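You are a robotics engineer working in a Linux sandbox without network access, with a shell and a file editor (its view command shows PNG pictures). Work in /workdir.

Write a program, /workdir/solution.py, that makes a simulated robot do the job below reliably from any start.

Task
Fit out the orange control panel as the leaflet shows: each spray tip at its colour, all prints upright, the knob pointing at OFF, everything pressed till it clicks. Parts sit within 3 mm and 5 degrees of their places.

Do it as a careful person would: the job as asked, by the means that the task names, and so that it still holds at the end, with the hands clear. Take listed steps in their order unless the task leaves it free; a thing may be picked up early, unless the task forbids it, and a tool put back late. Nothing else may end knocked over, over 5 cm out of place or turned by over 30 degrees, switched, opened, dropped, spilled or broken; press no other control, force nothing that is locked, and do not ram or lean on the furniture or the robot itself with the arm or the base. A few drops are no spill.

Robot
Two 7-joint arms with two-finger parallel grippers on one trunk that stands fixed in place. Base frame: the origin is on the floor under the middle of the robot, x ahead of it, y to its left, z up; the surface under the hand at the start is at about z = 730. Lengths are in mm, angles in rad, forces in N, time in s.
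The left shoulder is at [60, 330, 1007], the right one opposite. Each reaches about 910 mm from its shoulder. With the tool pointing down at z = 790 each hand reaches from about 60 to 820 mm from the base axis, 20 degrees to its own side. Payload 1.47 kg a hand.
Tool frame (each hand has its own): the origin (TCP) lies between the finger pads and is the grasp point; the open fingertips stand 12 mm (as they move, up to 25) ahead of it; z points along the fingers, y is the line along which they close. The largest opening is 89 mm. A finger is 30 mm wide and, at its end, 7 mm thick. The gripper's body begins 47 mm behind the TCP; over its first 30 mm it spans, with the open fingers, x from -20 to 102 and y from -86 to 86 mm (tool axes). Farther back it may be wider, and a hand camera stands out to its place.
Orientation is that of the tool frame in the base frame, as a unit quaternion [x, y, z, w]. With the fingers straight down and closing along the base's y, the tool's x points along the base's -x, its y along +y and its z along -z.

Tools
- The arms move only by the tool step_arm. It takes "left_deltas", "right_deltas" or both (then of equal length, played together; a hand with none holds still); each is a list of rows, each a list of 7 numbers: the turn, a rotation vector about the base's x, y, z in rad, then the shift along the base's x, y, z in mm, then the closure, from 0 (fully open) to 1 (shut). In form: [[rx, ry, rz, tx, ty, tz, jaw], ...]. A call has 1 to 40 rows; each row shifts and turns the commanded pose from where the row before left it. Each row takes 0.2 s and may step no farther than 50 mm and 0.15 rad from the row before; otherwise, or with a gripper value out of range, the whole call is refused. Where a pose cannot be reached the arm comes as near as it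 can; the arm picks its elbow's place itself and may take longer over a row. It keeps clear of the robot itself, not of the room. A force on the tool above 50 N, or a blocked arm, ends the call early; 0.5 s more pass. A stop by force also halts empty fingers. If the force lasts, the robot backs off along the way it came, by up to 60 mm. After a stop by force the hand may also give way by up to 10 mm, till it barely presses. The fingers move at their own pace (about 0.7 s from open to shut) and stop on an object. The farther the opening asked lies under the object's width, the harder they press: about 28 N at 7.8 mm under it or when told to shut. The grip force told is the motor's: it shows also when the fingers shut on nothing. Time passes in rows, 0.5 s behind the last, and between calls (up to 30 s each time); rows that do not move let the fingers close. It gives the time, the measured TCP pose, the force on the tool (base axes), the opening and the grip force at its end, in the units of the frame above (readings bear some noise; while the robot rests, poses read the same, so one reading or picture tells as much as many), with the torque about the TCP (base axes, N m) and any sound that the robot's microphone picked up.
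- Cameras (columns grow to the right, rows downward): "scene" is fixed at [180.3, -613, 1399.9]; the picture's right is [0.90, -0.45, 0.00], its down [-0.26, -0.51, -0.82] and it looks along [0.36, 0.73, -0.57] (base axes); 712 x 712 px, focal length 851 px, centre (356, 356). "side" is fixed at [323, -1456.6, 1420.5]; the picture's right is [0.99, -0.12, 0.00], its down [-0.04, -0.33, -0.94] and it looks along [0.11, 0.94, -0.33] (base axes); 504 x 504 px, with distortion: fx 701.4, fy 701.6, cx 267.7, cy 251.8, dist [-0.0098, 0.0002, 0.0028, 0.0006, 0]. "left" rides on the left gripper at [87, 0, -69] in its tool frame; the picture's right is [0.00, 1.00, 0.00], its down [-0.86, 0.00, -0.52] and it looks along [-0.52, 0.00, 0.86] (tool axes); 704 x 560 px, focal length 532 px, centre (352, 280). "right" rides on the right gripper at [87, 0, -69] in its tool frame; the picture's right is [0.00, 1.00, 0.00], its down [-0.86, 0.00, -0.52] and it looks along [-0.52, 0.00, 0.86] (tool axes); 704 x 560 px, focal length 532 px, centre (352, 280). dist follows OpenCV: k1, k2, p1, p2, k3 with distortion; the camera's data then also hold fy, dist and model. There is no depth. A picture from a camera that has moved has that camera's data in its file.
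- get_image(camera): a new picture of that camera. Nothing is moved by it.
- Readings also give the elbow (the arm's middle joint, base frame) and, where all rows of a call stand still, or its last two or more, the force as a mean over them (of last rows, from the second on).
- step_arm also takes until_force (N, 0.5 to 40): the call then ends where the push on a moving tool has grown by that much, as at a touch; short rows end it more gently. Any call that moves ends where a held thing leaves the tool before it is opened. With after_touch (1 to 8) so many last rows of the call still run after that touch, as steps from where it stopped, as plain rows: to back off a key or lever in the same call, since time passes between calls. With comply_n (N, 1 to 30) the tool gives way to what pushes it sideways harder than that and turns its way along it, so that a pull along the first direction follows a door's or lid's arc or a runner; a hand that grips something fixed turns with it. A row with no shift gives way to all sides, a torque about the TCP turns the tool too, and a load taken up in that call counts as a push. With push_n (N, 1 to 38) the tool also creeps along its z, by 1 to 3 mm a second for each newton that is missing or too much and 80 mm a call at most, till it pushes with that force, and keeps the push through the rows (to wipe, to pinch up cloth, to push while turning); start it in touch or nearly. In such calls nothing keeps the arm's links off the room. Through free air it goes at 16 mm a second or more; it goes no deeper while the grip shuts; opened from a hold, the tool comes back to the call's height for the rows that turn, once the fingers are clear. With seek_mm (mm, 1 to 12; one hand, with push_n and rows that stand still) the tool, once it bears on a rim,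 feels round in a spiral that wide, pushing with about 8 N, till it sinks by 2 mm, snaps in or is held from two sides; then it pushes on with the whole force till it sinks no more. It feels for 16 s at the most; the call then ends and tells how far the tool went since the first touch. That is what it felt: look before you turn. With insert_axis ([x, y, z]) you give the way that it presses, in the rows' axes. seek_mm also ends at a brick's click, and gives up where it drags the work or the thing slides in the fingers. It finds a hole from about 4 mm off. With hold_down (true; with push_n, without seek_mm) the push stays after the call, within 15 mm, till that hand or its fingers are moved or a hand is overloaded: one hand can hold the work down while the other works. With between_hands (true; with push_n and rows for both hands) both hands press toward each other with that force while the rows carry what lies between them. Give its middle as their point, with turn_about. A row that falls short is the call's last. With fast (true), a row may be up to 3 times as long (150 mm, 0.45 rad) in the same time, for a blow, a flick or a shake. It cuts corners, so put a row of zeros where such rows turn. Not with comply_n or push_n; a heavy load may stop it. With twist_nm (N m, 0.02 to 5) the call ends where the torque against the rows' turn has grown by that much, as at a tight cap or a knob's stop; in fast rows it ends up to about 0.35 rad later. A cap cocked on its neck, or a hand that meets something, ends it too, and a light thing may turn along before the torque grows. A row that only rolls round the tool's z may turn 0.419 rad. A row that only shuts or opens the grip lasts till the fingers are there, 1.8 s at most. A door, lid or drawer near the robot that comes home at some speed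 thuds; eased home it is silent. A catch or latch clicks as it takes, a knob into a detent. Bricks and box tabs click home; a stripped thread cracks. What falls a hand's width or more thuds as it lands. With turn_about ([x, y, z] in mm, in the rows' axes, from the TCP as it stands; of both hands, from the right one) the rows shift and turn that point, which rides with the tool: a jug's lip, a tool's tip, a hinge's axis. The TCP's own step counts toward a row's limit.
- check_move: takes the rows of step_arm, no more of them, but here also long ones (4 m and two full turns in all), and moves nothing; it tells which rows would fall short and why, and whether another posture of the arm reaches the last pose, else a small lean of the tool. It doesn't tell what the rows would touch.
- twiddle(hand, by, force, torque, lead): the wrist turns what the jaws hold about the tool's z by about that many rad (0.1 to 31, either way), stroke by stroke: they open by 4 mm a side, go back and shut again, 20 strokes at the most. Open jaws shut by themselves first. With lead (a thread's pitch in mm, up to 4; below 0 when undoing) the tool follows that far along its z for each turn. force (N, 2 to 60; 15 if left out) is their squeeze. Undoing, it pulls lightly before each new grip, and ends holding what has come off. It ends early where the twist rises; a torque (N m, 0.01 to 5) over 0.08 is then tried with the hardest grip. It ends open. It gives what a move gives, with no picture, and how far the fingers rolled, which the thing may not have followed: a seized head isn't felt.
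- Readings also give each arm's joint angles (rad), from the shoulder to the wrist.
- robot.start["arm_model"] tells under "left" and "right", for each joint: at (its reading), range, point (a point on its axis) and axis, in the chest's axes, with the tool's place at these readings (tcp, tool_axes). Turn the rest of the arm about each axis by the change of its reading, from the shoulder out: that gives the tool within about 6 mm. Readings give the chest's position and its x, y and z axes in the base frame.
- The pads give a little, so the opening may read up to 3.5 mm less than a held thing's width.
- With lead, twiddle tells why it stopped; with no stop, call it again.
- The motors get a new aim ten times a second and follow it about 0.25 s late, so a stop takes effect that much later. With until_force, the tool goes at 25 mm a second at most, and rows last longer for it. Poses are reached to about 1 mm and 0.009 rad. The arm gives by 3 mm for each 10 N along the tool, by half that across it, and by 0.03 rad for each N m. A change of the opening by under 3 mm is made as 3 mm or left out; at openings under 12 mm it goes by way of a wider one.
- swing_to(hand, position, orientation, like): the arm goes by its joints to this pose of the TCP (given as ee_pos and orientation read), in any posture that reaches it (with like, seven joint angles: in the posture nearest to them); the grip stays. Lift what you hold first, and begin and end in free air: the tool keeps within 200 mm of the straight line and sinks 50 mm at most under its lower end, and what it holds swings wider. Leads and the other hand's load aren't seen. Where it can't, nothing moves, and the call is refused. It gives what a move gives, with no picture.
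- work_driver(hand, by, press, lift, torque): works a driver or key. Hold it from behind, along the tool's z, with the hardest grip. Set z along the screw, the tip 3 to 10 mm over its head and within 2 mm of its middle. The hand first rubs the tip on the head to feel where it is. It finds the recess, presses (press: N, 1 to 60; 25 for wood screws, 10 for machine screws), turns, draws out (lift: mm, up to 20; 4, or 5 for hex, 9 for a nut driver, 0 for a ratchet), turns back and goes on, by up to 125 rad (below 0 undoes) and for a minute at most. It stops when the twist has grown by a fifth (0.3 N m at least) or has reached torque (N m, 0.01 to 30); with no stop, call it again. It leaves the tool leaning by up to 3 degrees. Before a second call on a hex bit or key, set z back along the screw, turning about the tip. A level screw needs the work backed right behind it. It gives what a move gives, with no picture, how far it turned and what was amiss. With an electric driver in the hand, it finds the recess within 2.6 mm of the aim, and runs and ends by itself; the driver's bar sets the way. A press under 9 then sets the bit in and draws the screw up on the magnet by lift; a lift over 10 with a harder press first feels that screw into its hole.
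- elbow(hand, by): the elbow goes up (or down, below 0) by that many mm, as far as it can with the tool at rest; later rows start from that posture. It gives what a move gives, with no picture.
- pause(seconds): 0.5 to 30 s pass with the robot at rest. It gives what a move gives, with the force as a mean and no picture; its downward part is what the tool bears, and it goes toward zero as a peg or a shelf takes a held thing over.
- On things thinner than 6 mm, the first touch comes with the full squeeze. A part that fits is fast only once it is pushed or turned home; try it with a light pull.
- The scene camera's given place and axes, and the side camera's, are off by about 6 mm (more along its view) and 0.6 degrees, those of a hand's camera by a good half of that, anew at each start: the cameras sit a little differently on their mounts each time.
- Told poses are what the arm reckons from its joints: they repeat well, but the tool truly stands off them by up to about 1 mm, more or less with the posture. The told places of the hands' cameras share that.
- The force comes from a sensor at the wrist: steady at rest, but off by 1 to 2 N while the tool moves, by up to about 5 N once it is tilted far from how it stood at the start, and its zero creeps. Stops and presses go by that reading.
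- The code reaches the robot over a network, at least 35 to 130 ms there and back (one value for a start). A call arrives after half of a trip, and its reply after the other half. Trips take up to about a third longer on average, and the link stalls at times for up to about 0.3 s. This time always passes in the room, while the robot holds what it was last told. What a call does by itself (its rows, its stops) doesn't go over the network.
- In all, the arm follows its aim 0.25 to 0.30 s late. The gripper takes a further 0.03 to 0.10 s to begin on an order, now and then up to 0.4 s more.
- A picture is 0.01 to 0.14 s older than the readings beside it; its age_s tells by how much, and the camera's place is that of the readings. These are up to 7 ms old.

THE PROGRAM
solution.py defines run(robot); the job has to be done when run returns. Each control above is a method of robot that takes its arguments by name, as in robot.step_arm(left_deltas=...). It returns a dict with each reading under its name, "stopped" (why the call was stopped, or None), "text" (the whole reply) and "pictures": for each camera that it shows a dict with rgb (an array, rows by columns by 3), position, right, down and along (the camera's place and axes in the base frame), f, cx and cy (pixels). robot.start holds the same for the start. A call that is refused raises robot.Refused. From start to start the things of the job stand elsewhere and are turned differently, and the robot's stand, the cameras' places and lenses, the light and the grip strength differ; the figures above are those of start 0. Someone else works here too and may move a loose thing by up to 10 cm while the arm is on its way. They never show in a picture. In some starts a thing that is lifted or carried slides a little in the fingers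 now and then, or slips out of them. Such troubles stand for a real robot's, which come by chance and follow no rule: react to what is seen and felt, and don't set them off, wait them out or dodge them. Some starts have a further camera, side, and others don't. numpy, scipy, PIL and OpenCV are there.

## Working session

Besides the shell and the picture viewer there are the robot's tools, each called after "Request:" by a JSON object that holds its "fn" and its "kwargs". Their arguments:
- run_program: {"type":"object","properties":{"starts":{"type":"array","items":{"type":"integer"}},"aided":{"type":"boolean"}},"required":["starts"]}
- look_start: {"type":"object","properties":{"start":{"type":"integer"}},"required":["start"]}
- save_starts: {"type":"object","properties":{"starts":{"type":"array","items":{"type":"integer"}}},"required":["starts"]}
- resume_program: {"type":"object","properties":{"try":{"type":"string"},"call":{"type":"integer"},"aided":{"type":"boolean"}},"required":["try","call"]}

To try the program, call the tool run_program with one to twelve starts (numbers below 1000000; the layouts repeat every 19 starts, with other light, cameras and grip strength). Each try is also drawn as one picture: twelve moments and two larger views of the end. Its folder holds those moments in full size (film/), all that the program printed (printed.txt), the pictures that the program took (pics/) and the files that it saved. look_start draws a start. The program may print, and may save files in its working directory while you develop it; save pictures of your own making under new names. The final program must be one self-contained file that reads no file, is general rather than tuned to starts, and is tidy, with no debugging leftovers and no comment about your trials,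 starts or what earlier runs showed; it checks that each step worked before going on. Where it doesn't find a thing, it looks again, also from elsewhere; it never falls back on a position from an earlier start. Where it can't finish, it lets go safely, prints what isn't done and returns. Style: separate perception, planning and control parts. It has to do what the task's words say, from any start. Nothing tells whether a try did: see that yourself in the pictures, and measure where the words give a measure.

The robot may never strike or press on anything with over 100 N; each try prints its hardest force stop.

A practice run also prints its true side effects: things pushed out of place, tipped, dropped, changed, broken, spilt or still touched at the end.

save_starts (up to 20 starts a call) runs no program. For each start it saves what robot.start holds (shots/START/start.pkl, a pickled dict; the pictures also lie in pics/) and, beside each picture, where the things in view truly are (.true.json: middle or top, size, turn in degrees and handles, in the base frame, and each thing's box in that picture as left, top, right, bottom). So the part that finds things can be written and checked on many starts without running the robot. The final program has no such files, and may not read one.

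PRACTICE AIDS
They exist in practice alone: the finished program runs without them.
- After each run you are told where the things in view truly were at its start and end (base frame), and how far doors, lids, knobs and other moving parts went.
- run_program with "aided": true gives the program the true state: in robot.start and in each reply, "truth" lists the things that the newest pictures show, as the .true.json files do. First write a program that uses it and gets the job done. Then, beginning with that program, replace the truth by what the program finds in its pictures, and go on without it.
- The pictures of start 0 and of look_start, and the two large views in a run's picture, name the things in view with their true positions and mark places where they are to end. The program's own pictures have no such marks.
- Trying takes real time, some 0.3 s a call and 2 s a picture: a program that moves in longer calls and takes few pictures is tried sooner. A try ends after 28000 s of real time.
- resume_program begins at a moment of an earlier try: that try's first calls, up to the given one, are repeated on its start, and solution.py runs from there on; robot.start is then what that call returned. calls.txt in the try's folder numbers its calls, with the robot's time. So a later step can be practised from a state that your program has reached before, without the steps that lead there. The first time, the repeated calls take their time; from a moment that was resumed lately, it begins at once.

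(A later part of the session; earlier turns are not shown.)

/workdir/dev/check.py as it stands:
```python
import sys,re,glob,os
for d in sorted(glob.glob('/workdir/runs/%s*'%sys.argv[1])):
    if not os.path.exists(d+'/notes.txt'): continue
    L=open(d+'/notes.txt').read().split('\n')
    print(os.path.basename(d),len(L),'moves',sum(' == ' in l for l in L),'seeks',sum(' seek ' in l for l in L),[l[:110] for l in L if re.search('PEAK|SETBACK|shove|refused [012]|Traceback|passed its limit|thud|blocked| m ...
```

Request:
{"fn": "run_program", "kwargs": {"starts": [44,45,46,47,48,49,50,51,52,53,54,55]}}

```text
start 44: the program ran to its end; ended at 1724 s after 1035 calls; force stops 0; side effects: none; picture: runs/030_start44/film.png
truly, at the start (base frame, mm): control panel middle [633.0, 124.0, 753.0], turned -91.0 degrees; grommet middle [620.0, 394.0, 737.0], turned -154.0 degrees; red spray tip middle [629.0, -85.0, 750.0], turned -90.0 degrees; grommet middle [414.0, 334.0, 737.0], turned 15.0 degrees; yellow spray tip middle [483.0, -195.0, 741.0], turned 5.0 degrees; grommet middle [526.0, 366.0, 737.0], turned -111.0 degrees; green spray tip middle [744.0, -81.0, 741.0], turned -179.0 degrees; grommet middle [517.0, 440.0, 737.0], turned 123.0 degrees; white spray tip middle [422.0, -93.0, 741.0], turned -149.0 degrees; grommet middle [386.0, 251.0, 737.0], turned -62.0 degrees; black spray tip middle [592.0, -120.0, 741.0], turned 101.0 degrees; pressure gauge middle [495.0, 62.0, 743.0], turned 40.0 degrees; hour meter middle [477.0, -22.0, 742.0], turned -6.0 degrees; blue indicator middle [748.0, 124.0, 741.0], turned -150.0 degrees; rocker unit middle [423.0, 33.0, 744.0], turned 93.0 degrees; soap knob middle [469.0, 228.0, 739.0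], turned 16.0 degrees
truly, at the end (base frame, mm): control panel middle [640.0, 120.0, 753.0], turned -87.0 degrees; grommet middle [682.0, 70.0, 765.0], turned -21.0 degrees; red spray tip middle [675.0, 226.0, 772.0], turned 123.0 degrees; grommet middle [675.0, 226.0, 765.0], turned 125.0 degrees; yellow spray tip middle [677.0, 174.0, 772.0], turned -108.0 degrees; grommet middle [680.0, 122.0, 765.0], turned 132.0 degrees; green spray tip middle [680.0, 122.0, 772.0], turned 172.0 degrees; grommet middle [684.0, 18.0, 765.0], turned -82.0 degrees; white spray tip middle [682.0, 70.0, 772.0], turned -116.0 degrees; grommet middle [677.0, 174.0, 765.0], turned 136.0 degrees; black spray tip middle [684.0, 18.0, 772.0], turned -74.0 degrees; pressure gauge middle [601.0, 220.0, 762.0], turned -89.0 degrees; hour meter middle [604.0, 154.0, 761.0], turned -87.0 degrees; blue indicator middle [606.0, 102.0, 766.0], turned -45.0 degrees; rocker unit middle [608.0, 60.0, 763.0], turned -87.0 degrees; soap knob middle [611.0, 8.0, 774.0], turned -87.0 degrees
The panel is fitted out.

start 45: the program ran to its end; ended at 1535 s after 973 calls; force stops 0; side effects: none; picture: runs/030_start45/film.png
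truly, at the start (base frame, mm): control panel middle [620.0, 238.0, 753.0], turned -88.0 degrees; grommet middle [447.0, 154.0, 737.0], turned 150.0 degrees; red spray tip middle [629.0, 15.0, 750.0], turned -90.0 degrees; grommet middle [740.0, 261.0, 737.0], turned -51.0 degrees; yellow spray tip middle [366.0, 44.0, 741.0], turned -155.0 degrees; grommet middle [559.0, 439.0, 737.0], turned -60.0 degrees; green spray tip middle [756.0, 56.0, 741.0], turned 136.0 degrees; grommet middle [327.0, 333.0, 737.0], turned -165.0 degrees; white spray tip middle [501.0, -80.0, 741.0], turned -127.0 degrees; grommet middle [657.0, 541.0, 737.0], turned -103.0 degrees; black spray tip middle [585.0, 15.0, 750.0], turned -90.0 degrees; pressure gauge middle [455.0, 248.0, 743.0], turned -18.0 degrees; hour meter middle [441.0, -53.0, 742.0], turned -109.0 degrees; blue indicator middle [432.0, 489.0, 741.0], turned -60.0 degrees; rocker unit middle [732.0, 133.0, 744.0], turned 1.0 degrees; soap knob middle [384.0, 285.0, 739.0], turned 14.0 degrees
truly, at the end (base frame, mm): control panel middle [625.0, 238.0, 753.0], turned -88.0 degrees; grommet middle [662.0, 343.0, 765.0], turned 60.0 degrees; red spray tip middle [662.0, 343.0, 772.0], turned 168.0 degrees; grommet middle [665.0, 239.0, 765.0], turned 115.0 degrees; yellow spray tip middle [663.0, 291.0, 772.0], turned -149.0 degrees; grommet middle [663.0, 291.0, 765.0], turned -117.0 degrees; green spray tip middle [665.0, 239.0, 772.0], turned -160.0 degrees; grommet middle [666.0, 187.0, 765.0], turned 137.0 degrees; white spray tip middle [666.0, 188.0, 772.0], turned 173.0 degrees; grommet middle [667.0, 135.0, 765.0], turned 37.0 degrees; black spray tip middle [667.0, 136.0, 772.0], turned 120.0 degrees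; pressure gauge middle [588.0, 339.0, 762.0], turned -88.0 degrees; hour meter middle [590.0, 273.0, 761.0], turned -88.0 degrees; blue indicator middle [591.0, 221.0, 766.0], turned 117.0 degrees; rocker unit middle [592.0, 179.0, 763.0], turned -88.0 degrees; soap knob middle [594.0, 127.0, 774.0], turned -88.0 degrees
The panel is fitted out.

start 46: the program ran to its end; ended at 1577 s after 1008 calls; force stops 1, the hardest at 50 N; side effects: none; picture: runs/030_start46/film.png
truly, at the start (base frame, mm): control panel middle [672.0, 152.0, 753.0], turned -90.0 degrees; grommet middle [685.0, 440.0, 737.0], turned -88.0 degrees; red spray tip middle [679.0, -35.0, 750.0], turned -90.0 degrees; grommet middle [661.0, 377.0, 737.0], turned 74.0 degrees; yellow spray tip middle [471.0, -137.0, 741.0], turned 53.0 degrees; grommet middle [559.0, 298.0, 737.0], turned 48.0 degrees; green spray tip middle [835.0, -51.0, 741.0], turned 23.0 degrees; grommet middle [780.0, 294.0, 737.0], turned -53.0 degrees; white spray tip middle [514.0, 6.0, 741.0], turned -20.0 degrees; grommet middle [779.0, 405.0, 737.0], turned -7.0 degrees; black spray tip middle [635.0, -35.0, 750.0], turned -90.0 degrees; pressure gauge middle [366.0, 22.0, 743.0], turned -6.0 degrees; hour meter middle [404.0, 320.0, 742.0], turned -72.0 degrees; blue indicator middle [608.0, 492.0, 741.0], turned 57.0 degrees; rocker unit middle [783.0, 167.0, 744.0], turned 14.0 degrees; soap knob middle [535.0, 210.0, 739.0], turned 57.0 degrees
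truly, at the end (base frame, mm): control panel middle [675.0, 155.0, 753.0], turned -91.0 degrees; grommet middle [715.0, 102.0, 765.0], turned 85.0 degrees; red spray tip middle [717.0, 258.0, 772.0], turned 163.0 degrees; grommet middle [716.0, 206.0, 765.0], turned -136.0 degrees; yellow spray tip middle [716.0, 206.0, 772.0], turned -167.0 degrees; grommet middle [717.0, 258.0, 765.0], turned 94.0 degrees; green spray tip middle [715.0, 154.0, 772.0], turned 179.0 degrees; grommet middle [714.0, 50.0, 765.0], turned -127.0 degrees; white spray tip middle [715.0, 102.0, 772.0], turned 179.0 degrees; grommet middle [715.0, 154.0, 765.0], turned 22.0 degrees; black spray tip middle [714.0, 50.0, 772.0], turned -138.0 degrees; pressure gauge middle [643.0, 257.0, 762.0], turned -91.0 degrees; hour meter middle [642.0, 191.0, 761.0], turned -90.0 degrees; blue indicator middle [641.0, 139.0, 766.0], turned -146.0 degrees; rocker unit middle [640.0, 97.0, 763.0], turned -91.0 degrees; soap knob middle [640.0, 45.0, 774.0], turned -91.0 degrees
Setback: the indicator slipped out of the fingers.
The panel is fitted out.

start 47: the program ran to its end; ended at 1740 s after 1004 calls; force stops 0; side effects: none; picture: runs/030_start47/film.png
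truly, at the start (base frame, mm): control panel middle [663.0, 129.0, 753.0], turned -86.0 degrees; grommet middle [520.0, -11.0, 737.0], turned 77.0 degrees; red spray tip middle [684.0, -117.0, 741.0], turned -73.0 degrees; grommet middle [773.0, 257.0, 737.0], turned 2.0 degrees; yellow spray tip middle [415.0, 2.0, 741.0], turned 2.0 degrees; grommet middle [533.0, 111.0, 737.0], turned 118.0 degrees; green spray tip middle [780.0, -10.0, 741.0], turned 8.0 degrees; grommet middle [687.0, 326.0, 737.0], turned 164.0 degrees; white spray tip middle [590.0, -123.0, 741.0], turned 42.0 degrees; grommet middle [530.0, 318.0, 737.0], turned -139.0 degrees; black spray tip middle [633.0, -118.0, 741.0], turned -21.0 degrees; pressure gauge middle [421.0, -67.0, 743.0], turned -53.0 degrees; hour meter middle [435.0, 69.0, 742.0], turned 123.0 degrees; blue indicator middle [377.0, 302.0, 741.0], turned -180.0 degrees; rocker unit middle [435.0, 264.0, 744.0], turned -74.0 degrees; soap knob middle [526.0, 228.0, 739.0], turned -119.0 degrees
truly, at the end (base frame, mm): control panel middle [669.0, 132.0, 753.0], turned -86.0 degrees; grommet middle [706.0, 187.0, 765.0], turned -6.0 degrees; red spray tip middle [702.0, 238.0, 772.0], turned 53.0 degrees; grommet middle [717.0, 31.0, 765.0], turned -51.0 degrees; yellow spray tip middle [706.0, 187.0, 772.0], turned 175.0 degrees; grommet middle [702.0, 238.0, 765.0], turned -131.0 degrees; green spray tip middle [709.0, 135.0, 772.0], turned -178.0 degrees; grommet middle [713.0, 83.0, 765.0], turned -15.0 degrees; white spray tip middle [713.0, 83.0, 772.0], turned 172.0 degrees; grommet middle [709.0, 135.0, 765.0], turned 90.0 degrees; black spray tip middle [717.0, 31.0, 772.0], turned -90.0 degrees; pressure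 gauge middle [628.0, 231.0, 762.0], turned -87.0 degrees; hour meter middle [633.0, 165.0, 761.0], turned -86.0 degrees; blue indicator middle [637.0, 114.0, 766.0], turned 47.0 degrees; rocker unit middle [639.0, 72.0, 763.0], turned -86.0 degrees; soap knob middle [643.0, 20.0, 774.0], turned -86.0 degrees
The panel is fitted out.

start 48: the program ran to its end; ended at 1900 s after 1151 calls; force stops 0; side effects: none; picture: runs/030_start48/film.png
truly, at the start (base frame, mm): control panel middle [590.0, 143.0, 753.0], turned -85.0 degrees; grommet middle [397.0, 206.0, 737.0], turned 129.0 degrees; red spray tip middle [629.0, -85.0, 750.0], turned -90.0 degrees; grommet middle [734.0, 267.0, 737.0], turned 121.0 degrees; yellow spray tip middle [466.0, 64.0, 741.0], turned 39.0 degrees; grommet middle [452.0, 123.0, 737.0], turned 60.0 degrees; green spray tip middle [747.0, -125.0, 741.0], turned -16.0 degrees; grommet middle [672.0, 383.0, 737.0], turned -170.0 degrees; white spray tip middle [515.0, -52.0, 741.0], turned -169.0 degrees; grommet middle [581.0, 450.0, 737.0], turned 53.0 degrees; black spray tip middle [685.0, -157.0, 741.0], turned 11.0 degrees; pressure gauge middle [427.0, -127.0, 743.0], turned 161.0 degrees; hour meter middle [464.0, 216.0, 742.0], turned -65.0 degrees; blue indicator middle [698.0, 428.0, 741.0], turned 10.0 degrees; rocker unit middle [495.0, 416.0, 744.0], turned -170.0 degrees; soap knob middle [416.0, -16.0, 739.0], turned -68.0 degrees
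truly, at the end (base frame, mm): control panel middle [596.0, 134.0, 753.0], turned -86.0 degrees; grommet middle [636.0, 137.0, 765.0], turned 64.0 degrees; red spray tip middle [628.0, 241.0, 772.0], turned 7.0 degrees; grommet middle [632.0, 189.0, 765.0], turned 39.0 degrees; yellow spray tip middle [632.0, 189.0, 772.0], turned -85.0 degrees; grommet middle [628.0, 241.0, 765.0], turned 53.0 degrees; green spray tip middle [636.0, 137.0, 772.0], turned -96.0 degrees; grommet middle [640.0, 85.0, 765.0], turned -167.0 degrees; white spray tip middle [640.0, 85.0, 772.0], turned 164.0 degrees; grommet middle [644.0, 34.0, 765.0], turned -153.0 degrees; black spray tip middle [644.0, 34.0, 772.0], turned -81.0 degrees; pressure gauge middle [554.0, 233.0, 762.0], turned -85.0 degrees; hour meter middle [559.0, 167.0, 761.0], turned -86.0 degrees; blue indicator middle [563.0, 116.0, 766.0], turned -88.0 degrees; rocker unit middle [567.0, 74.0, 763.0], turned -86.0 degrees; soap knob middle [571.0, 22.0, 774.0], turned -86.0 degrees
Setback: the gauge slipped out of the fingers.
The panel is fitted out.

start 49: the program ran to its end; ended at 1781 s after 1038 calls; force stops 0; side effects: none; picture: runs/030_start49/film.png
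truly, at the start (base frame, mm): control panel middle [626.0, 131.0, 753.0], turned -93.0 degrees; grommet middle [457.0, 296.0, 737.0], turned 156.0 degrees; red spray tip middle [629.0, -85.0, 750.0], turned -90.0 degrees; grommet middle [742.0, 120.0, 737.0], turned -168.0 degrees; yellow spray tip middle [436.0, -146.0, 741.0], turned 24.0 degrees; grommet middle [386.0, 132.0, 737.0], turned 72.0 degrees; green spray tip middle [744.0, -127.0, 741.0], turned 133.0 degrees; grommet middle [346.0, 185.0, 737.0], turned -124.0 degrees; white spray tip middle [467.0, -10.0, 741.0], turned -172.0 degrees; grommet middle [671.0, 333.0, 737.0], turned -125.0 degrees; black spray tip middle [581.0, -54.0, 741.0], turned -23.0 degrees; pressure gauge middle [446.0, 58.0, 743.0], turned -66.0 degrees; hour meter middle [373.0, -3.0, 742.0], turned -86.0 degrees; blue indicator middle [550.0, 322.0, 741.0], turned 171.0 degrees; rocker unit middle [746.0, 42.0, 744.0], turned -112.0 degrees; soap knob middle [459.0, 143.0, 739.0], turned 99.0 degrees
truly, at the end (base frame, mm): control panel middle [629.0, 127.0, 753.0], turned -92.0 degrees; grommet middle [669.0, 125.0, 765.0], turned -41.0 degrees; red spray tip middle [673.0, 229.0, 772.0], turned -151.0 degrees; grommet middle [667.0, 73.0, 765.0], turned -69.0 degrees; yellow spray tip middle [671.0, 177.0, 772.0], turned -108.0 degrees; grommet middle [673.0, 229.0, 765.0], turned -110.0 degrees; green spray tip middle [669.0, 125.0, 772.0], turned -172.0 degrees; grommet middle [671.0, 177.0, 765.0], turned -7.0 degrees; white spray tip middle [667.0, 73.0, 772.0], turned -104.0 degrees; grommet middle [665.0, 21.0, 765.0], turned 97.0 degrees; black spray tip middle [665.0, 21.0, 772.0], turned -68.0 degrees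; pressure gauge middle [599.0, 230.0, 762.0], turned -93.0 degrees; hour meter middle [597.0, 164.0, 761.0], turned -92.0 degrees; blue indicator middle [595.0, 112.0, 766.0], turned 85.0 degrees; rocker unit middle [593.0, 70.0, 763.0], turned -92.0 degrees; soap knob middle [591.0, 18.0, 774.0], turned -92.0 degrees
The panel is fitted out.

start 50: the program ran to its end; ended at 1565 s after 956 calls; force stops 0; side effects: none; picture: runs/030_start50/film.png
truly, at the start (base frame, mm): control panel middle [636.0, 191.0, 753.0], turned -89.0 degrees; grommet middle [706.0, 492.0, 737.0], turned 127.0 degrees; red spray tip middle [679.0, -35.0, 750.0], turned -90.0 degrees; grommet middle [468.0, 152.0, 737.0], turned -115.0 degrees; yellow spray tip middle [556.0, 2.0, 741.0], turned 74.0 degrees; grommet middle [693.0, 408.0, 737.0], turned -82.0 degrees; green spray tip middle [764.0, -37.0, 742.0], turned -4.0 degrees; grommet middle [784.0, 266.0, 737.0], turned -112.0 degrees; white spray tip middle [591.0, -35.0, 750.0], turned -90.0 degrees; grommet middle [527.0, 284.0, 737.0], turned 17.0 degrees; black spray tip middle [607.0, -89.0, 741.0], turned -47.0 degrees; pressure gauge middle [445.0, -46.0, 743.0], turned 38.0 degrees; hour meter middle [440.0, 64.0, 742.0], turned 131.0 degrees; blue indicator middle [746.0, 363.0, 741.0], turned -45.0 degrees; rocker unit middle [631.0, 439.0, 744.0], turned 76.0 degrees; soap knob middle [510.0, 86.0, 739.0], turned -160.0 degrees
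truly, at the end (base frame, mm): control panel middle [636.0, 198.0, 753.0], turned -88.0 degrees; grommet middle [679.0, 95.0, 765.0], turned -83.0 degrees; red spray tip middle [673.0, 303.0, 772.0], turned -103.0 degrees; grommet middle [673.0, 303.0, 765.0], turned -127.0 degrees; yellow spray tip middle [674.0, 251.0, 772.0], turned 170.0 degrees; grommet middle [677.0, 147.0, 765.0], turned 26.0 degrees; green spray tip middle [676.0, 199.0, 772.0], turned 113.0 degrees; grommet middle [676.0, 199.0, 765.0], turned -20.0 degrees; white spray tip middle [677.0, 147.0, 772.0], turned -106.0 degrees; grommet middle [674.0, 251.0, 765.0], turned 33.0 degrees; black spray tip middle [679.0, 95.0, 772.0], turned -104.0 degrees; pressure gauge middle [599.0, 299.0, 762.0], turned -90.0 degrees; hour meter middle [601.0, 233.0, 761.0], turned -88.0 degrees; blue indicator middle [602.0, 181.0, 766.0], turned -104.0 degrees; rocker unit middle [603.0, 139.0, 763.0], turned -88.0 degrees; soap knob middle [605.0, 87.0, 774.0], turned -88.0 degrees
The panel is fitted out.

start 51: the program ran to its end; ended at 1972 s after 1227 calls; force stops 0; side effects: none; picture: runs/030_start51/film.png
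truly, at the start (base frame, mm): control panel middle [612.0, 185.0, 753.0], turned -88.0 degrees; grommet middle [307.0, 304.0, 737.0], turned -43.0 degrees; red spray tip middle [636.0, -73.0, 741.0], turned -67.0 degrees; grommet middle [586.0, 389.0, 737.0], turned 50.0 degrees; yellow spray tip middle [333.0, 55.0, 741.0], turned 60.0 degrees; grommet middle [744.0, 130.0, 737.0], turned 132.0 degrees; green spray tip middle [745.0, -106.0, 741.0], turned 0.0 degrees; grommet middle [725.0, 234.0, 737.0], turned -117.0 degrees; white spray tip middle [478.0, -120.0, 741.0], turned -127.0 degrees; grommet middle [488.0, 332.0, 737.0], turned -168.0 degrees; black spray tip middle [566.0, -94.0, 741.0], turned -58.0 degrees; pressure gauge middle [367.0, 130.0, 743.0], turned 26.0 degrees; hour meter middle [494.0, 18.0, 742.0], turned 12.0 degrees; blue indicator middle [435.0, 92.0, 741.0], turned -55.0 degrees; rocker unit middle [741.0, 75.0, 744.0], turned -175.0 degrees; soap knob middle [495.0, 179.0, 739.0], turned 6.0 degrees
truly, at the end (base frame, mm): control panel middle [616.0, 186.0, 753.0], turned -87.0 degrees; grommet middle [662.0, 85.0, 765.0], turned 97.0 degrees; red spray tip middle [650.0, 292.0, 772.0], turned 143.0 degrees; grommet middle [659.0, 137.0, 765.0], turned 113.0 degrees; yellow spray tip middle [653.0, 240.0, 772.0], turned 138.0 degrees; grommet middle [656.0, 188.0, 765.0], turned 164.0 degrees; green spray tip middle [656.0, 188.0, 772.0], turned 175.0 degrees; grommet middle [653.0, 240.0, 765.0], turned -55.0 degrees; white spray tip middle [659.0, 137.0, 772.0], turned 154.0 degrees; grommet middle [650.0, 292.0, 765.0], turned -28.0 degrees; black spray tip middle [662.0, 85.0, 772.0], turned -86.0 degrees; pressure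 gauge middle [576.0, 286.0, 762.0], turned -88.0 degrees; hour meter middle [580.0, 220.0, 761.0], turned -87.0 degrees; blue indicator middle [583.0, 168.0, 766.0], turned -38.0 degrees; rocker unit middle [586.0, 126.0, 763.0], turned -88.0 degrees; soap knob middle [589.0, 74.0, 774.0], turned -85.0 degrees
Setback: the grommet isn't where it was.
Setback: the indicator slipped out of the fingers.
The panel is fitted out.

start 52: the program ran to its end; ended at 2297 s after 1341 calls; force stops 0; side effects: none; picture: runs/030_start52/film.png
truly, at the start (base frame, mm): control panel middle [628.0, 115.0, 753.0], turned -89.0 degrees; grommet middle [542.0, 341.0, 737.0], turned 3.0 degrees; red spray tip middle [692.0, -122.0, 741.0], turned -31.0 degrees; grommet middle [699.0, 428.0, 737.0], turned -142.0 degrees; yellow spray tip middle [497.0, -85.0, 750.0], turned -90.0 degrees; grommet middle [565.0, 398.0, 737.0], turned -169.0 degrees; green spray tip middle [742.0, -34.0, 741.0], turned 147.0 degrees; grommet middle [425.0, 316.0, 737.0], turned 21.0 degrees; white spray tip middle [466.0, -156.0, 741.0], turned 176.0 degrees; grommet middle [658.0, 319.0, 737.0], turned -180.0 degrees; black spray tip middle [585.0, -85.0, 750.0], turned -90.0 degrees; pressure gauge middle [439.0, 110.0, 743.0], turned -153.0 degrees; hour meter middle [307.0, -17.0, 742.0], turned -122.0 degrees; blue indicator middle [407.0, 229.0, 741.0], turned 90.0 degrees; rocker unit middle [737.0, 132.0, 744.0], turned 119.0 degrees; soap knob middle [488.0, -5.0, 739.0], turned -27.0 degrees
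truly, at the end (base frame, mm): control panel middle [632.0, 116.0, 753.0], turned -90.0 degrees; grommet middle [671.0, 169.0, 765.0], turned -133.0 degrees; red spray tip middle [671.0, 221.0, 772.0], turned 162.0 degrees; grommet middle [673.0, 13.0, 765.0], turned 39.0 degrees; yellow spray tip middle [671.0, 169.0, 772.0], turned -44.0 degrees; grommet middle [672.0, 65.0, 765.0], turned -82.0 degrees; green spray tip middle [672.0, 117.0, 772.0], turned 170.0 degrees; grommet middle [672.0, 117.0, 765.0], turned 128.0 degrees; white spray tip middle [672.0, 65.0, 772.0], turned 164.0 degrees; grommet middle [671.0, 221.0, 765.0], turned 35.0 degrees; black spray tip middle [673.0, 13.0, 772.0], turned -45.0 degrees; pressure gauge middle [597.0, 218.0, 762.0], turned -90.0 degrees; hour meter middle [598.0, 152.0, 761.0], turned -90.0 degrees; blue indicator middle [598.0, 100.0, 766.0], turned 65.0 degrees; rocker unit middle [598.0, 58.0, 763.0], turned -90.0 degrees; soap knob middle [599.0, 6.0, 774.0], turned -90.0 degrees
Setback: the grommet slipped out of the fingers.
Setback: the panel isn't where it was.
Setback: the white tip slipped out of the fingers.
The panel is fitted out.

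start 53: the program ran to its end; ended at 2424 s after 1359 calls; force stops 1, the hardest at 50 N; side effects: none; picture: runs/030_start53/film.png
truly, at the start (base frame, mm): control panel middle [652.0, 144.0, 753.0], turned -88.0 degrees; grommet middle [458.0, -26.0, 737.0], turned -104.0 degrees; red spray tip middle [654.0, -120.0, 741.0], turned 27.0 degrees; grommet middle [397.0, 398.0, 737.0], turned -7.0 degrees; yellow spray tip middle [497.0, -204.0, 741.0], turned -68.0 degrees; grommet middle [485.0, 258.0, 737.0], turned 98.0 degrees; green spray tip middle [722.0, -39.0, 741.0], turned -120.0 degrees; grommet middle [648.0, 338.0, 737.0], turned -70.0 degrees; white spray tip middle [541.0, -85.0, 750.0], turned -90.0 degrees; grommet middle [407.0, 303.0, 737.0], turned 128.0 degrees; black spray tip middle [593.0, -54.0, 741.0], turned 173.0 degrees; pressure gauge middle [447.0, 123.0, 743.0], turned 166.0 degrees; hour meter middle [408.0, 46.0, 742.0], turned 153.0 degrees; blue indicator middle [586.0, 419.0, 741.0], turned -136.0 degrees; rocker unit middle [519.0, 320.0, 744.0], turned -133.0 degrees; soap knob middle [510.0, 26.0, 739.0], turned -90.0 degrees
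truly, at the end (base frame, mm): control panel middle [656.0, 143.0, 753.0], turned -88.0 degrees; grommet middle [691.0, 248.0, 765.0], turned 7.0 degrees; red spray tip middle [691.0, 248.0, 772.0], turned 141.0 degrees; grommet middle [700.0, 40.0, 765.0], turned 153.0 degrees; yellow spray tip middle [693.0, 196.0, 772.0], turned -162.0 degrees; grommet middle [693.0, 196.0, 765.0], turned -94.0 degrees; green spray tip middle [696.0, 144.0, 772.0], turned -166.0 degrees; grommet middle [698.0, 92.0, 765.0], turned -143.0 degrees; white spray tip middle [698.0, 92.0, 772.0], turned 32.0 degrees; grommet middle [696.0, 144.0, 765.0], turned -62.0 degrees; black spray tip middle [700.0, 40.0, 777.0], turned -89.0 degrees; pressure gauge middle [618.0, 243.0, 762.0], turned -88.0 degrees; hour meter middle [620.0, 177.0, 761.0], turned -88.0 degrees; blue indicator middle [622.0, 125.0, 766.0], turned 68.0 degrees; rocker unit middle [624.0, 83.0, 763.0], turned -87.0 degrees; soap knob middle [626.0, 31.0, 774.0], turned -87.0 degrees
Setback: the grommet slipped out of the fingers.
Setback: the gauge slipped out of the fingers.
The panel is fitted out.

start 54: the program ran to its end; ended at 1600 s after 1035 calls; force stops 0; side effects: none; picture: runs/030_start54/film.png
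truly, at the start (base frame, mm): control panel middle [668.0, 108.0, 753.0], turned -82.0 degrees; grommet middle [522.0, 391.0, 737.0], turned 63.0 degrees; red spray tip middle [629.0, -85.0, 750.0], turned -90.0 degrees; grommet middle [490.0, 118.0, 737.0], turned -122.0 degrees; yellow spray tip middle [497.0, -85.0, 750.0], turned -90.0 degrees; grommet middle [654.0, 355.0, 737.0], turned -127.0 degrees; green spray tip middle [673.0, -85.0, 750.0], turned -90.0 degrees; grommet middle [539.0, 311.0, 737.0], turned 142.0 degrees; white spray tip middle [541.0, -85.0, 750.0], turned -90.0 degrees; grommet middle [717.0, 304.0, 737.0], turned 144.0 degrees; black spray tip middle [585.0, -85.0, 750.0], turned -90.0 degrees; pressure gauge middle [410.0, 125.0, 743.0], turned 51.0 degrees; hour meter middle [715.0, -142.0, 742.0], turned 123.0 degrees; blue indicator middle [595.0, 343.0, 741.0], turned 50.0 degrees; rocker unit middle [344.0, 20.0, 744.0], turned -6.0 degrees; soap knob middle [474.0, 332.0, 739.0], turned -137.0 degrees
truly, at the end (base frame, mm): control panel middle [667.0, 113.0, 753.0], turned -82.0 degrees; grommet middle [721.0, 16.0, 765.0], turned -92.0 degrees; red spray tip middle [691.0, 222.0, 772.0], turned 128.0 degrees; grommet middle [691.0, 222.0, 765.0], turned 64.0 degrees; yellow spray tip middle [699.0, 170.0, 772.0], turned -35.0 degrees; grommet middle [714.0, 67.0, 765.0], turned 17.0 degrees; green spray tip middle [706.0, 119.0, 772.0], turned -9.0 degrees; grommet middle [706.0, 119.0, 765.0], turned -119.0 degrees; white spray tip middle [714.0, 67.0, 772.0], turned -9.0 degrees; grommet middle [699.0, 170.0, 765.0], turned 32.0 degrees; black spray tip middle [721.0, 16.0, 772.0], turned -57.0 degrees; pressure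 gauge middle [618.0, 209.0, 762.0], turned -83.0 degrees; hour meter middle [628.0, 144.0, 761.0], turned -82.0 degrees; blue indicator middle [635.0, 92.0, 766.0], turned -95.0 degrees; rocker unit middle [641.0, 51.0, 763.0], turned -82.0 degrees; soap knob middle [648.0, -1.0, 774.0], turned -81.0 degrees
Setback: the meter isn't where it was.
The panel is fitted out.

start 55: the program ran to its end; ended at 1905 s after 1146 calls; force stops 0; side effects: none; picture: runs/030_start55/film.png
truly, at the start (base frame, mm): control panel middle [624.0, 155.0, 753.0], turned -91.0 degrees; grommet middle [672.0, 478.0, 737.0], turned -24.0 degrees; red spray tip middle [630.0, -77.0, 741.0], turned -97.0 degrees; grommet middle [294.0, 309.0, 737.0], turned -94.0 degrees; yellow spray tip middle [351.0, 14.0, 741.0], turned 96.0 degrees; grommet middle [612.0, 376.0, 737.0], turned -30.0 degrees; green spray tip middle [691.0, -99.0, 741.0], turned -51.0 degrees; grommet middle [676.0, 423.0, 737.0], turned -137.0 degrees; white spray tip middle [541.0, -35.0, 750.0], turned -90.0 degrees; grommet middle [711.0, 368.0, 737.0], turned -120.0 degrees; black spray tip middle [585.0, -35.0, 750.0], turned -90.0 degrees; pressure gauge middle [418.0, 73.0, 743.0], turned 35.0 degrees; hour meter middle [369.0, 206.0, 742.0], turned -62.0 degrees; blue indicator middle [494.0, 359.0, 741.0], turned -169.0 degrees; rocker unit middle [418.0, 284.0, 744.0], turned 148.0 degrees; soap knob middle [496.0, 75.0, 739.0], turned 25.0 degrees
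truly, at the end (base frame, mm): control panel middle [634.0, 156.0, 753.0], turned -90.0 degrees; grommet middle [675.0, 52.0, 765.0], turned 129.0 degrees; red spray tip middle [674.0, 260.0, 772.0], turned -154.0 degrees; grommet middle [675.0, 104.0, 765.0], turned -81.0 degrees; yellow spray tip middle [674.0, 208.0, 772.0], turned -164.0 degrees; grommet middle [674.0, 208.0, 765.0], turned 126.0 degrees; green spray tip middle [674.0, 156.0, 772.0], turned -172.0 degrees; grommet middle [674.0, 156.0, 765.0], turned -110.0 degrees; white spray tip middle [675.0, 104.0, 772.0], turned -165.0 degrees; grommet middle [674.0, 260.0, 765.0], turned 152.0 degrees; black spray tip middle [675.0, 52.0, 772.0], turned 21.0 degrees; pressure gauge middle [600.0, 258.0, 762.0], turned -90.0 degrees; hour meter middle [600.0, 192.0, 761.0], turned -90.0 degrees; blue indicator middle [601.0, 140.0, 766.0], turned -123.0 degrees; rocker unit middle [601.0, 98.0, 763.0], turned -90.0 degrees; soap knob middle [601.0, 46.0, 774.0], turned -90.0 degrees
Setback: the grommet isn't where it was.
Setback: the gauge slipped out of the fingers.
The panel is fitted out.
```

```bash
cd /workdir && python3 dev/check.py 030; for d in runs/030_*; do echo $d $(grep -c 'HEARD.*snap' $d/notes.txt); done; tail -60 runs/030_start53/notes.txt | cut -c1-220
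```

```text
030_start44 351 moves 21 seeks 3 ['1035 PEAK 326732 280.64']
030_start45 351 moves 21 seeks 2 ['973 PEAK 483328 239.68']
030_start46 355 moves 18 seeks 5 ['284 STOPPED stopped in row 3 (left hand): the force on the tool passed its limit at 50 N (the readings are fro', '513 HEARD thud', "513 SETBACK Setback('the indicator slipped out of the fingers') ", '1008 PEAK 303804 218.60']
030_start47 362 moves 21 seeks 3 ['1004 PEAK 518796 398.07']
030_start48 365 moves 22 seeks 5 ["434 SETBACK Setback('the gauge slipped out of the fingers') ", '1151 PEAK 375300 342.52']
030_start49 354 moves 21 seeks 1 ['1038 PEAK 481352 378.24']
030_start50 342 moves 18 seeks 3 ['956 PEAK 312160 250.88']
030_start51 375 moves 24 seeks 1 ['74 SETBACK Setback("the grommet isn\'t where it was") ', '657 HEARD thud', "657 SETBACK Setback('the indicator slipped out of the fingers') ", '1227 PEAK 304272 343.43']
030_start52 389 moves 23 seeks 3 ['259 HEARD thud', "259 SETBACK Setback('the grommet slipped out of the fingers') ", '896 SETBACK Setback("the panel isn\'t where it was") ', '1032 HEARD thud', "1032 SETBACK Setback('the white tip slipped out of the fingers') ", '1341 PEAK 327632 437.83']
030_start53 415 moves 32 seeks 1 ['236 STOPPED stopped in row 3 (left hand): the force on the tool passed its limit at 50 N (the readings are fro', '370 HEARD thud', "370 SETBACK Setback('the grommet slipped out of the fingers') ", "613 SETBACK Setback('the gauge slipped out of the fingers') ", '1279 STOPPED stopped in row 3 (right hand): the arm was blocked (hand on something outside); the commanded pos', '1359 PEAK 336272 547.93']
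030_start54 354 moves 19 seeks 6 ['416 SETBACK Setback("the meter isn\'t where it was") ', '1035 PEAK 302992 234.89']
030_start55 365 moves 21 seeks 5 ['74 SETBACK Setback("the grommet isn\'t where it was") ', "495 SETBACK Setback('the gauge slipped out of the fingers') ", '1146 PEAK 584732 359.04']
runs/030_start44 15
runs/030_start45 15
runs/030_start46 15
runs/030_start47 15
runs/030_start48 15
runs/030_start49 15
runs/030_start50 15
runs/030_start51 15
runs/030_start52 15
runs/030_start53 15
runs/030_start54 15
runs/030_start55 15
1204 == black tip [594.0 -53.8 740.7] up90 [('left', 'E0_33', (1.9)), ('right', -35, (2.2))]
1208 seen 0.47 [0.4 0.2 0.0|-0.0 -0.2 0.9]
1211 seen 0.46 [-0.0 -0.4 0.1|-0.0 -0.1 0.1]
1217 grip 32.80 33.00 27.60 [0.7 0.1 0.4] [0.9 0.2 0.3|-0.2 0.1 0.2]
1222 down [-0.0 0.1 0.2|0.1 -0.1 -0.3] True
1224 == black tip [425.0 55.1 741.0] up90 [('right', -35, (2.2))]
1229 seen 0.51 [-0.8 -2.4 -0.0|-0.2 -0.2 -0.4]
1232 seen 0.58 [-0.0 0.0 -0.1|0.0 0.0 -0.2]
1238 grip 21.60 21.90 25.00 [-1.5 0.3 -0.1] [0.3 0.1 0.1|-0.2 -0.1 0.1]
1244 in hand 0.66 [-0.2 -0.3 0.2|0.1 0.2 -0.1] 21.60
1244 panel 0.66 [0.2 0.2 -0.5|0.1 0.1 -0.5]
1247 in hand 0.70 [-0.2 -0.0 0.2|0.0 -0.1 -0.0] 21.60
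1247 panel 0.60 [0.0 0.2 0.0|0.1 0.1 -0.0]
1250 in hand 0.67 [-0.2 0.0 0.2|-0.2 -0.1 0.1] 21.60
1250 panel 0.59 [-0.0 -0.0 0.1|-0.0 -0.0 0.0]
1254 hover [-0.1 -0.3 18.6|0.4 -0.1 0.1]
1255 touch [0.2 0.4 11.9|0.4 -0.1 0.1] [-2.3 1.8 0.7] True
1256 push [0.2 0.1 10.6|0.5 -0.3 0.1] [-3.5 1.0 3.9]
1257 push [0.2 0.1 6.3|0.5 -0.1 0.1] [-2.1 2.0 3.5]
1260 in hand 0.54 [0.3 0.1 -0.2|0.1 0.2 -0.1] 21.60
1260 lean black tip 0.15
1266 panel 0.64 [-0.5 0.4 0.2|0.1 -0.0 -0.1]
1273 top [0.9 0.2 5.7|0.1 0.2 -0.1] [-1.0 1.8 1.0]
1274    7 [1.4 0.5 5.5|0.3 -0.2 0.0] [-1.6 1.3 4.2]
1275    17 [1.6 0.4 5.7|0.7 -0.8 -0.1] [-2.2 1.1 11.4]
1276    21 [1.7 0.5 5.4|1.0 -1.2 -0.1] [-2.3 1.1 17.7]
1277 HEARD pop
1277    25 [1.5 0.6 4.4|1.1 -1.5 0.0] [-1.9 1.4 22.5]
1278    30 [1.4 0.6 4.3|1.3 -1.8 0.1] [-3.3 0.6 27.9]
1279 HEARD snap
1279 STOPPED stopped in row 3 (right hand): the arm was blocked (hand on something outside); the commanded pose is now the measured one
1279    36 [1.8 0.6 4.2|1.4 -2.0 -0.0] [-4.0 0.1 33.7]
1280 == red tip [653.6 -120.6 741.1] up90 [('right', 'E30_37', (2.2)), ('left', -35, (2.3))]
1284 seen 0.66 [0.1 0.1 -0.0|0.0 -0.0 -1.6]
1287 seen 0.67 [-0.0 0.4 -0.1|-0.1 0.3 -0.4]
1293 grip 35.50 37.00 27.70 [0.1 0.1 -0.6] [-0.2 -0.0 0.4|0.1 -0.1 0.3]
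1298 down [-0.2 0.5 0.6|0.1 -0.1 -0.1] True
1300 == red tip [424.8 55.5 741.0] up90 [('left', -35, (2.3))]
1305 seen 0.61 [-2.3 2.8 -0.0|-0.8 0.8 0.4]
1308 seen 0.61 [0.6 -0.2 -0.0|0.2 -0.2 0.2]
1316 grip 21.60 21.90 27.00 [1.5 2.2 -0.9] [-0.4 -0.4 -0.2|0.1 0.1 0.2]
1322 in hand 0.69 [0.0 -0.4 0.6|-0.1 -1.1 0.1] 21.60
1322 panel 0.64 [0.4 -1.5 0.6|-0.2 -0.0 0.6]
1325 in hand 0.70 [-0.1 -0.0 0.0|-0.0 -0.2 0.0] 21.60
1325 panel 0.66 [-0.2 0.6 -0.1|-0.1 -0.2 -0.1]
1328 in hand 0.69 [-0.1 -0.0 0.2|-0.0 0.2 0.0] 21.60
1328 panel 0.63 [0.0 -0.0 -0.0|-0.0 -0.1 -0.0]
1337 hover [0.4 -0.0 18.5|0.1 -0.1 0.0]
1338 touch [0.6 -0.1 15.2|0.1 -0.2 0.0] [0.7 -0.1 0.1] True
1339 push [0.4 -0.2 10.8|0.0 -0.3 0.0] [-0.2 0.2 2.7]
1340 push [0.2 -0.2 7.2|0.0 -0.2 0.1] [-0.7 0.3 2.4]
1343 in hand 0.47 [0.0 0.0 0.0|0.0 0.1 -0.0] 21.60
1343 lean red tip 0.24
1349 panel 0.65 [0.3 0.8 -0.2|0.0 -0.1 0.5]
1353 top [0.2 -0.1 6.7|0.1 -0.0 0.2] [0.6 1.0 0.5]
1354    7 [1.4 -0.7 5.8|0.0 -0.3 0.1] [-0.3 0.7 5.0]
1355    17 [1.4 -0.6 4.1|-0.1 -0.6 0.1] [-1.9 1.3 12.4]
1356 HEARD snap
1356    21 [0.3 0.1 0.1|-0.0 -0.9 0.1] [-1.9 1.6 16.1]
1359 PEAK 336272 547.93
```

```bash
cd /workdir && grep -h ' lean ' runs/030_*/notes.txt | awk '{v=$NF; k=$3; if(v>m[k])m[k]=v; s[k]+=v; n[k]++} END{for(k in m) print k, n[k], s[k]/n[k], m[k]}'; sed -n 1,304p src/20_things.py
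```

```text
gauge 12 0.475833 1.12
rocker 12 0.695 1.91
red 12 0.438333 1.04
white 12 0.564167 1.24
yellow 12 0.620833 1.33
meter 12 0.625833 2.39
knob 12 0.5625 1.01
black 12 0.439167 1.62
grommet 60 0.478 2.29
green 12 0.520833 1.58
indicator 12 0.500833 0.97
# =============================================================================
# The things of the job
# =============================================================================

COLOURS = ("table", "black", "white", "steel", "red", "yellow", "green", "blue", "orange", "wood", "display", "any")


def circle(x, y, radius):
    angles = np.linspace(0, 2 * np.pi, 72, endpoint=False)
    return np.stack([x + radius * np.cos(angles), y + radius * np.sin(angles)], 1)


def oblong(x, y, width, height):
    return np.array([(-1, -1), (1, -1), (1, 1), (-1, 1)]) * (width / 2, height / 2) + (x, y)


def along_polygon(corners, spacing):
    """Evenly spaced points on a closed polygon, with its direction at each."""
    sides = np.roll(corners, -1, 0) - corners
    ends = np.cumsum(np.linalg.norm(sides, axis=1))
    count = max(8, round(ends[-1] / spacing))
    places = (np.arange(count) + 0.5) * ends[-1] / count
    side = np.searchsorted(ends, places)
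    directions = unit(sides[side])
    return corners[side] + sides[side] - directions * (ends[side] - places)[:, None], directions


@dataclass
class Tier:
    """A slice of a thing between two heights: a cylinder or tube of one width, or a box of two.

    Its top edge may have a chamfer, its bottom edge a lead-in and its bore a countersink.
    """
    low: float
    high: float
    width: tuple
    colour: str
    bore: float = 0.0
    chamfer: float = 0.0
    lead: float = 0.0
    countersink: float = 0.0
    is_dome: bool = False

    @property
    def is_round(self):
        return len(self.width) == 1

    def outline(self, inset=0.0):
        width = np.subtract(self.width, 2 * inset)
        return circle(0, 0, width[0] / 2) if self.is_round else oblong(0, 0, *width)

    def rims(self):
        """Its level edges, each as (corners, height). A dome has none."""
        rims = {(self.lead, self.low), (0, self.low + self.lead), (0, self.high - self.chamfer), (self.chamfer, self.high)}
        if self.bore:
            wall = (self.width[0] - self.bore) / 2
            rims |= {(wall, self.low), (wall, self.high - self.countersink), (wall - self.countersink, self.high)}
        return [(self.outline(inset), z) for inset, z in sorted(rims) if not self.is_dome]

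    def first_hit(self, eye, rays):
        """How far along each ray from the eye the tier is met; inf where it is missed."""
        def slab(axis, low, high):
            ends = (np.array([[low], [high]]) - eye[axis]) / (rays[:, axis] + 1e-12)
            return ends.min(0), ends.max(0)

        def tube(radius):
            a, b = (rays[:, :2] ** 2).sum(1) + 1e-12, rays[:, :2] @ eye[:2]
            square = b * b - a * (eye[:2] @ eye[:2] - radius ** 2)
            root = np.where(square > 0, np.sqrt(np.abs(square)), -np.inf)
            return (-b - root) / a, (-b + root) / a

        spans = [slab(2, self.low, self.high)]
        spans += [tube(self.width[0] / 2)] if self.is_round else [slab(i, -w / 2, w / 2) for i, w in enumerate(self.width)]
        enter, leave = np.max([s[0] for s in spans], 0), np.min([s[1] for s in spans], 0)
        if self.bore:
            into, out = tube(self.bore / 2)
            enter = np.where((enter > into) & (enter < out), out, enter)
        return np.where((enter < leave) & (enter > 0), enter, np.inf)


class Shape:
    """Tiers stacked along z, with coloured patches on the last one's top. A print reads along x, upright along y."""

    def __init__(self, tiers, patches=(), spacing=1.2, relief=0.0):
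        self.tiers, self.spacing, self.face = list(tiers), spacing, tiers[-1].high + relief
        self.low, self.high = min(t.low for t in tiers), max(t.high for t in tiers)
        self.middle = (self.low + self.high) / 2
        self.head = max(tiers, key=lambda tier: tier.width[0])
        self.radius = float(np.linalg.norm(self.head.width) / 2)
        self.paint = np.full((round(8 * self.radius) + 1,) * 2, COLOURS.index(tiers[-1].colour), np.uint8)
        for colour, corners in patches:
            cv2.fillPoly(self.paint, [np.int32(np.round((corners + self.radius) * 4))], COLOURS.index(colour))
        loops = [rim for tier in tiers for rim in tier.rims()]
        loops += [(corners, self.face) for _, corners in patches]
        lines = [(*along_polygon(corners, spacing), z) for corners, z in loops]
        points = np.vstack([np.c_[xy, np.full(len(xy), z)] for xy, _, z in lines])
        tangents = np.vstack([np.c_[direction, np.zeros(len(direction))] for _, direction, _ in lines])
        _, first, count = np.unique(points.round(2), axis=0, return_index=True, return_counts=True)
        self.rim_points, self.rim_tangents = points[first[count == 1]], tangents[first[count == 1]]

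    def cast(self, eye, rays):
        """For rays in the shape's frame: the distance to it, and the colour met (-1 for none)."""
        hits = np.array([tier.first_hit(eye, rays) for tier in self.tiers])
        distance = hits.min(0)
        met = np.isfinite(distance)
        colours = np.where(met, np.array([COLOURS.index(tier.colour) for tier in self.tiers])[hits.argmin(0)], -1)
        points = eye + rays * np.where(met, distance, 0)[:, None]
        on_top = met & (np.abs(points[:, 2] - self.tiers[-1].high) < 1e-4) & (hits.argmin(0) == len(hits) - 1)
        column, row = np.round((points[on_top, :2] + self.radius) * 4).astype(int).T
        colours[on_top] = self.paint[row, column]
        return distance, colours

    def edges(self, eye):
        """The edges that show from the eye, as (points, tangents) in the shape's frame."""
        points, tangents = [self.rim_points], [self.rim_tangents]
        for tier in (tier for tier in self.tiers if not tier.is_dome):
            if tier.is_round:
                radius = tier.width[0] / 2
                spread_angle = np.arccos(min(1.0, radius / max(np.hypot(*eye[:2]), 1e-6)))
                angles = np.arctan2(eye[1], eye[0]) + np.array([-1, 1]) * spread_angle
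                feet = radius * np.c_[np.cos(angles), np.sin(angles)]
            else:
                feet = tier.outline()
            heights = np.arange(tier.low + self.spacing, tier.high - self.spacing / 2, self.spacing)
            points.append(np.array([(*foot, z) for foot in feet for z in heights]).reshape(-1, 3))
            tangents.append(np.tile(UP, (len(points[-1]), 1)))
        points, tangents = np.vstack(points), np.vstack(tangents)
        rays = unit(points - eye)
        shown = self.cast(eye, rays)[0] > np.linalg.norm(points - eye, axis=1) - 1.0 - 1.5 * self.head.chamfer
        shown &= np.abs((rays * tangents).sum(1)) < 0.95
        return points[shown], tangents[shown]


class Squashed:
    """A soft shape, narrowed along its y by a factor."""

    def __init__(self, shape, factor):
        self.shape, self.scale = shape, np.array([1, factor, 1])

    def edges(self, eye):
        points, tangents = self.shape.edges(eye / self.scale)
        return points * self.scale, unit(tangents * self.scale)


class Assembly:
    """Shapes that are fixed to one another, each with its pose in the common frame."""

    def __init__(self, pieces):
        self.pieces = pieces

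    def edges(self, eye):
        edges = [(pose, *shape.edges(carry(inverse(pose), eye))) for shape, pose in self.pieces]
        points = np.vstack([carry(pose, points) for pose, points, _ in edges])
        tangents = np.vstack([tangents @ pose[:3, :3].T for pose, _, tangents in edges])
        shown = np.ones(len(points), bool)
        for shape, pose in self.pieces:
            distance = shape.cast(carry(inverse(pose), eye), unit(points - eye) @ pose[:3, :3])[0]
            shown &= distance > np.linalg.norm(points - eye, axis=1) - 1.0
        return points[shown], tangents[shown]


PANEL_HEIGHT = 34.0
TIP_HOLES = [(u, 40.0) for u in (-104.0, -52.0, 0.0, 52.0, 104.0)]
LABELS = [(u * 1.004, 62.2) for u, _ in TIP_HOLES]
SEATS = {"gauge": (-102.0, -34.0), "meter": (-36.0, -34.0), "indicator": (16.0, -34.0),
         "rocker": (58.0, -34.0), "knob": (110.0, -34.0)}
HOLES = [circle(*hole, 9.25) for hole in TIP_HOLES] + [
    circle(*SEATS["gauge"], 21.3), oblong(*SEATS["meter"], 40.5, 20.5),
    circle(*SEATS["indicator"], 8.3), oblong(*SEATS["rocker"], 18.5, 26.5)]
PANEL = Shape([Tier(-PANEL_HEIGHT, 0, (290, 144), "orange")],
              [("any", hole) for hole in HOLES] + [("any", oblong(*label, 33.6, 8.6)) for label in LABELS], spacing=2)
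SHAFT = Shape([Tier(0, 12, (6,), "steel")])
RACK_HOLES = [(u, 0.0) for u in (-88.0, -44.0, 0.0, 44.0, 88.0)]
RACK_HEIGHT, RACK_DEPTH = 16.0, 12.0
RACK = Shape([Tier(-RACK_HEIGHT, -12, (236, 34), "wood"), Tier(-12, 0, (212, 34), "wood")],
             [("any", circle(*hole, 7)) for hole in RACK_HOLES], spacing=2)
TIP_COLOURS = ("red", "yellow", "green", "white", "black")

LEAFLET_WIDTH, LEAFLET_HEIGHT, LEAFLET_LEAN = 420.0, 275.0, 0.52


@dataclass(eq=False)
class Kind:
    """A kind of part. Its origin lies on its axis, at the shoulder that comes to rest on the panel.

    `cue` is a patch of colour that gives it away: (colour, height on its axis, radius).
    `marks` tell which way up its print is: each a list of polygons, lighter than their ground unless `ink` is -1.
    """
    name: str
    shape: Shape
    cue: tuple
    lies: bool = False
    is_soft: bool = False
    marks: tuple = ()
    ink: int = 1

    @property
    def has_print(self):
        return bool(self.marks)

    @property
    def entry(self):
        """How far the part slides into its hole, or onto its shaft."""
        return -self.shape.low or SHAFT.high

    @property
    def well_in(self):
        """The height over its seat from which the part slides on by itself, as far as its catch."""
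        return 0.4 * self.entry

    @property
    def standing(self):
        return shift(z=-self.shape.low)

    @property
    def inverted(self):
        return shift(z=self.shape.high) @ turn(y=np.pi)

    @property
    def lying(self):
        """The ways to lie on a side."""
        widths = self.shape.head.width
        return [shift(z=widths[k % len(widths)] / 2) @ turn(y=np.pi / 2) @ turn(z=k * np.pi / 2)
                for k in range(1 if self.shape.head.is_round else 4)]

    @property
    def propped(self):
        """The ways to lie on a side, sunk until the end of the stem is down too."""
        poses = []
        for rest in self.lying if self.shape.low else []:
            gap = rest[2, 3] - self.shape.tiers[0].width[int(abs(rest[2, 1]) > 0.5)] / 2
            poses.append(turn(y=-np.arctan2(gap, self.entry)) @ rest)
        return poses

    @property
    def usual_rests(self):
        return self.lying if self.lies else [self.standing]

    @property
    def all_rests(self):
        return [self.standing, self.inverted, *self.lying]


def strokes(width, *lines):
    """Thin oblongs along lines, each a list of points."""
    oblongs = []
    for start, end in (np.array(pair, float) for line in lines for pair in itertools.pairwise(line)):
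        aside = unit(end - start)[::-1] * (width / 2, -width / 2)
        oblongs.append(np.array([start - aside, start + aside, end + aside, end - aside]))
    return oblongs


def letter_o(x, y, radius):
    return [*circle(x, y, radius)[::6], (x + radius, y)]


def letter_f(x, y):
    return [(x, y - 2.1), (x, y + 2), (x + 2.4, y + 2)], [(x, y), (x + 2.2, y)]


def dial():
    """The gauge's hub, its needle, which rests at the first tick, and its ticks."""
    ways = [np.array([np.cos(angle), np.sin(angle)]) for angle in np.radians(np.linspace(225, -45, 21))]
    ticks = [[(19.3 if k % 5 else 17.5) * way, 21.0 * way] for k, way in enumerate(ways)]
    return [HUB, *strokes(0.9, [0 * ways[0], 17 * ways[0]]), *strokes(0.45, *ticks)]


HUB = circle(0, 0, 2.15)
DISPLAY = oblong(0, 2.5, 36.3, 11.6)
POINTER = np.array([(-3.9, 0), (3.9, 0), (0, 15.2)])
WORD_ON = strokes(0.7, letter_o(-2.7, 5.8, 2.2), [(1.2, 3.3), (1.2, 8.3), (4.8, 3.3), (4.8, 8.3)])
WORD_OFF = strokes(0.7, letter_o(-3.7, -6.9, 1.9), *letter_f(-0.3, -6.9), *letter_f(3.4, -6.9))

GROMMET = Kind("grommet",
               Shape([Tier(-7, 0, (18,), "black", 12.3, lead=0.8),
                      Tier(0, 8, (26,), "black", 12.3, chamfer=1, countersink=1.2)]),
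               ("black", 4, 13), is_soft=True)
GAUGE = Kind("gauge",
             Shape([Tier(-15.5, 0, (41.4,), "black"), Tier(0, 11.5, (50,), "steel", 45, chamfer=0.9),
                    Tier(0, 9.3, (45,), "white")], [("any", HUB)], relief=0.5),
             ("white", 10, 23), marks=(dial(),), ink=-1)
METER = Kind("meter",
             Shape([Tier(-16.2, 0, (39.6, 20.2), "black", lead=1.2), Tier(0, 8.8, (45.8, 26.2), "black", chamfer=0.8)],
                   [("display", DISPLAY)]),
             ("display", 9, 13), marks=([DISPLAY],))
ROCKER = Kind("rocker",
              Shape([Tier(-16.5, 0, (18.2, 25.6), "black", lead=1), Tier(0, 7.8, (23.7, 31.7), "black", chamfer=0.6),
                     Tier(7.8, 10.5, (16.3, 24), "red")]),
              ("red", 10, 11), marks=(WORD_ON, WORD_OFF))
INDICATOR = Kind("indicator",
                 Shape([Tier(-11.8, 0, (15.8,), "black", lead=0.4), Tier(0, 9.1, (22,), "steel", chamfer=1),
                        Tier(9.1, 11.4, (16.4,), "blue"), Tier(11.4, 14.7, (9,), "blue", is_dome=True)]),
                 ("blue", 10, 6), lies=True)
KNOB = Kind("knob", Shape([Tier(0, 18.3, (31.4,), "black", chamfer=1)], [("white", POINTER)], relief=0.6),
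            ("black", 12, 16), marks=([POINTER],))
TIP_STEM = [Tier(-17, -12.4, (11.8,), "steel"), Tier(-12.4, -9.1, (9.4,), "steel"), Tier(-9.1, 0, (11.8,), "steel")]
TIPS = {colour: Kind(f"{colour} tip",
                     Shape([*TIP_STEM, Tier(0, 15.9, (21.9,), colour, 14.6, chamfer=1), Tier(0, 10, (14.6,), colour)],
                           [("steel", circle(0, 0, 4.7))], relief=1.8),
                     (colour, 8, 10), lies=True)
        for colour in TIP_COLOURS}
KINDS = [GROMMET, METER, GAUGE, ROCKER, INDICATOR, KNOB, *TIPS.values()]
```

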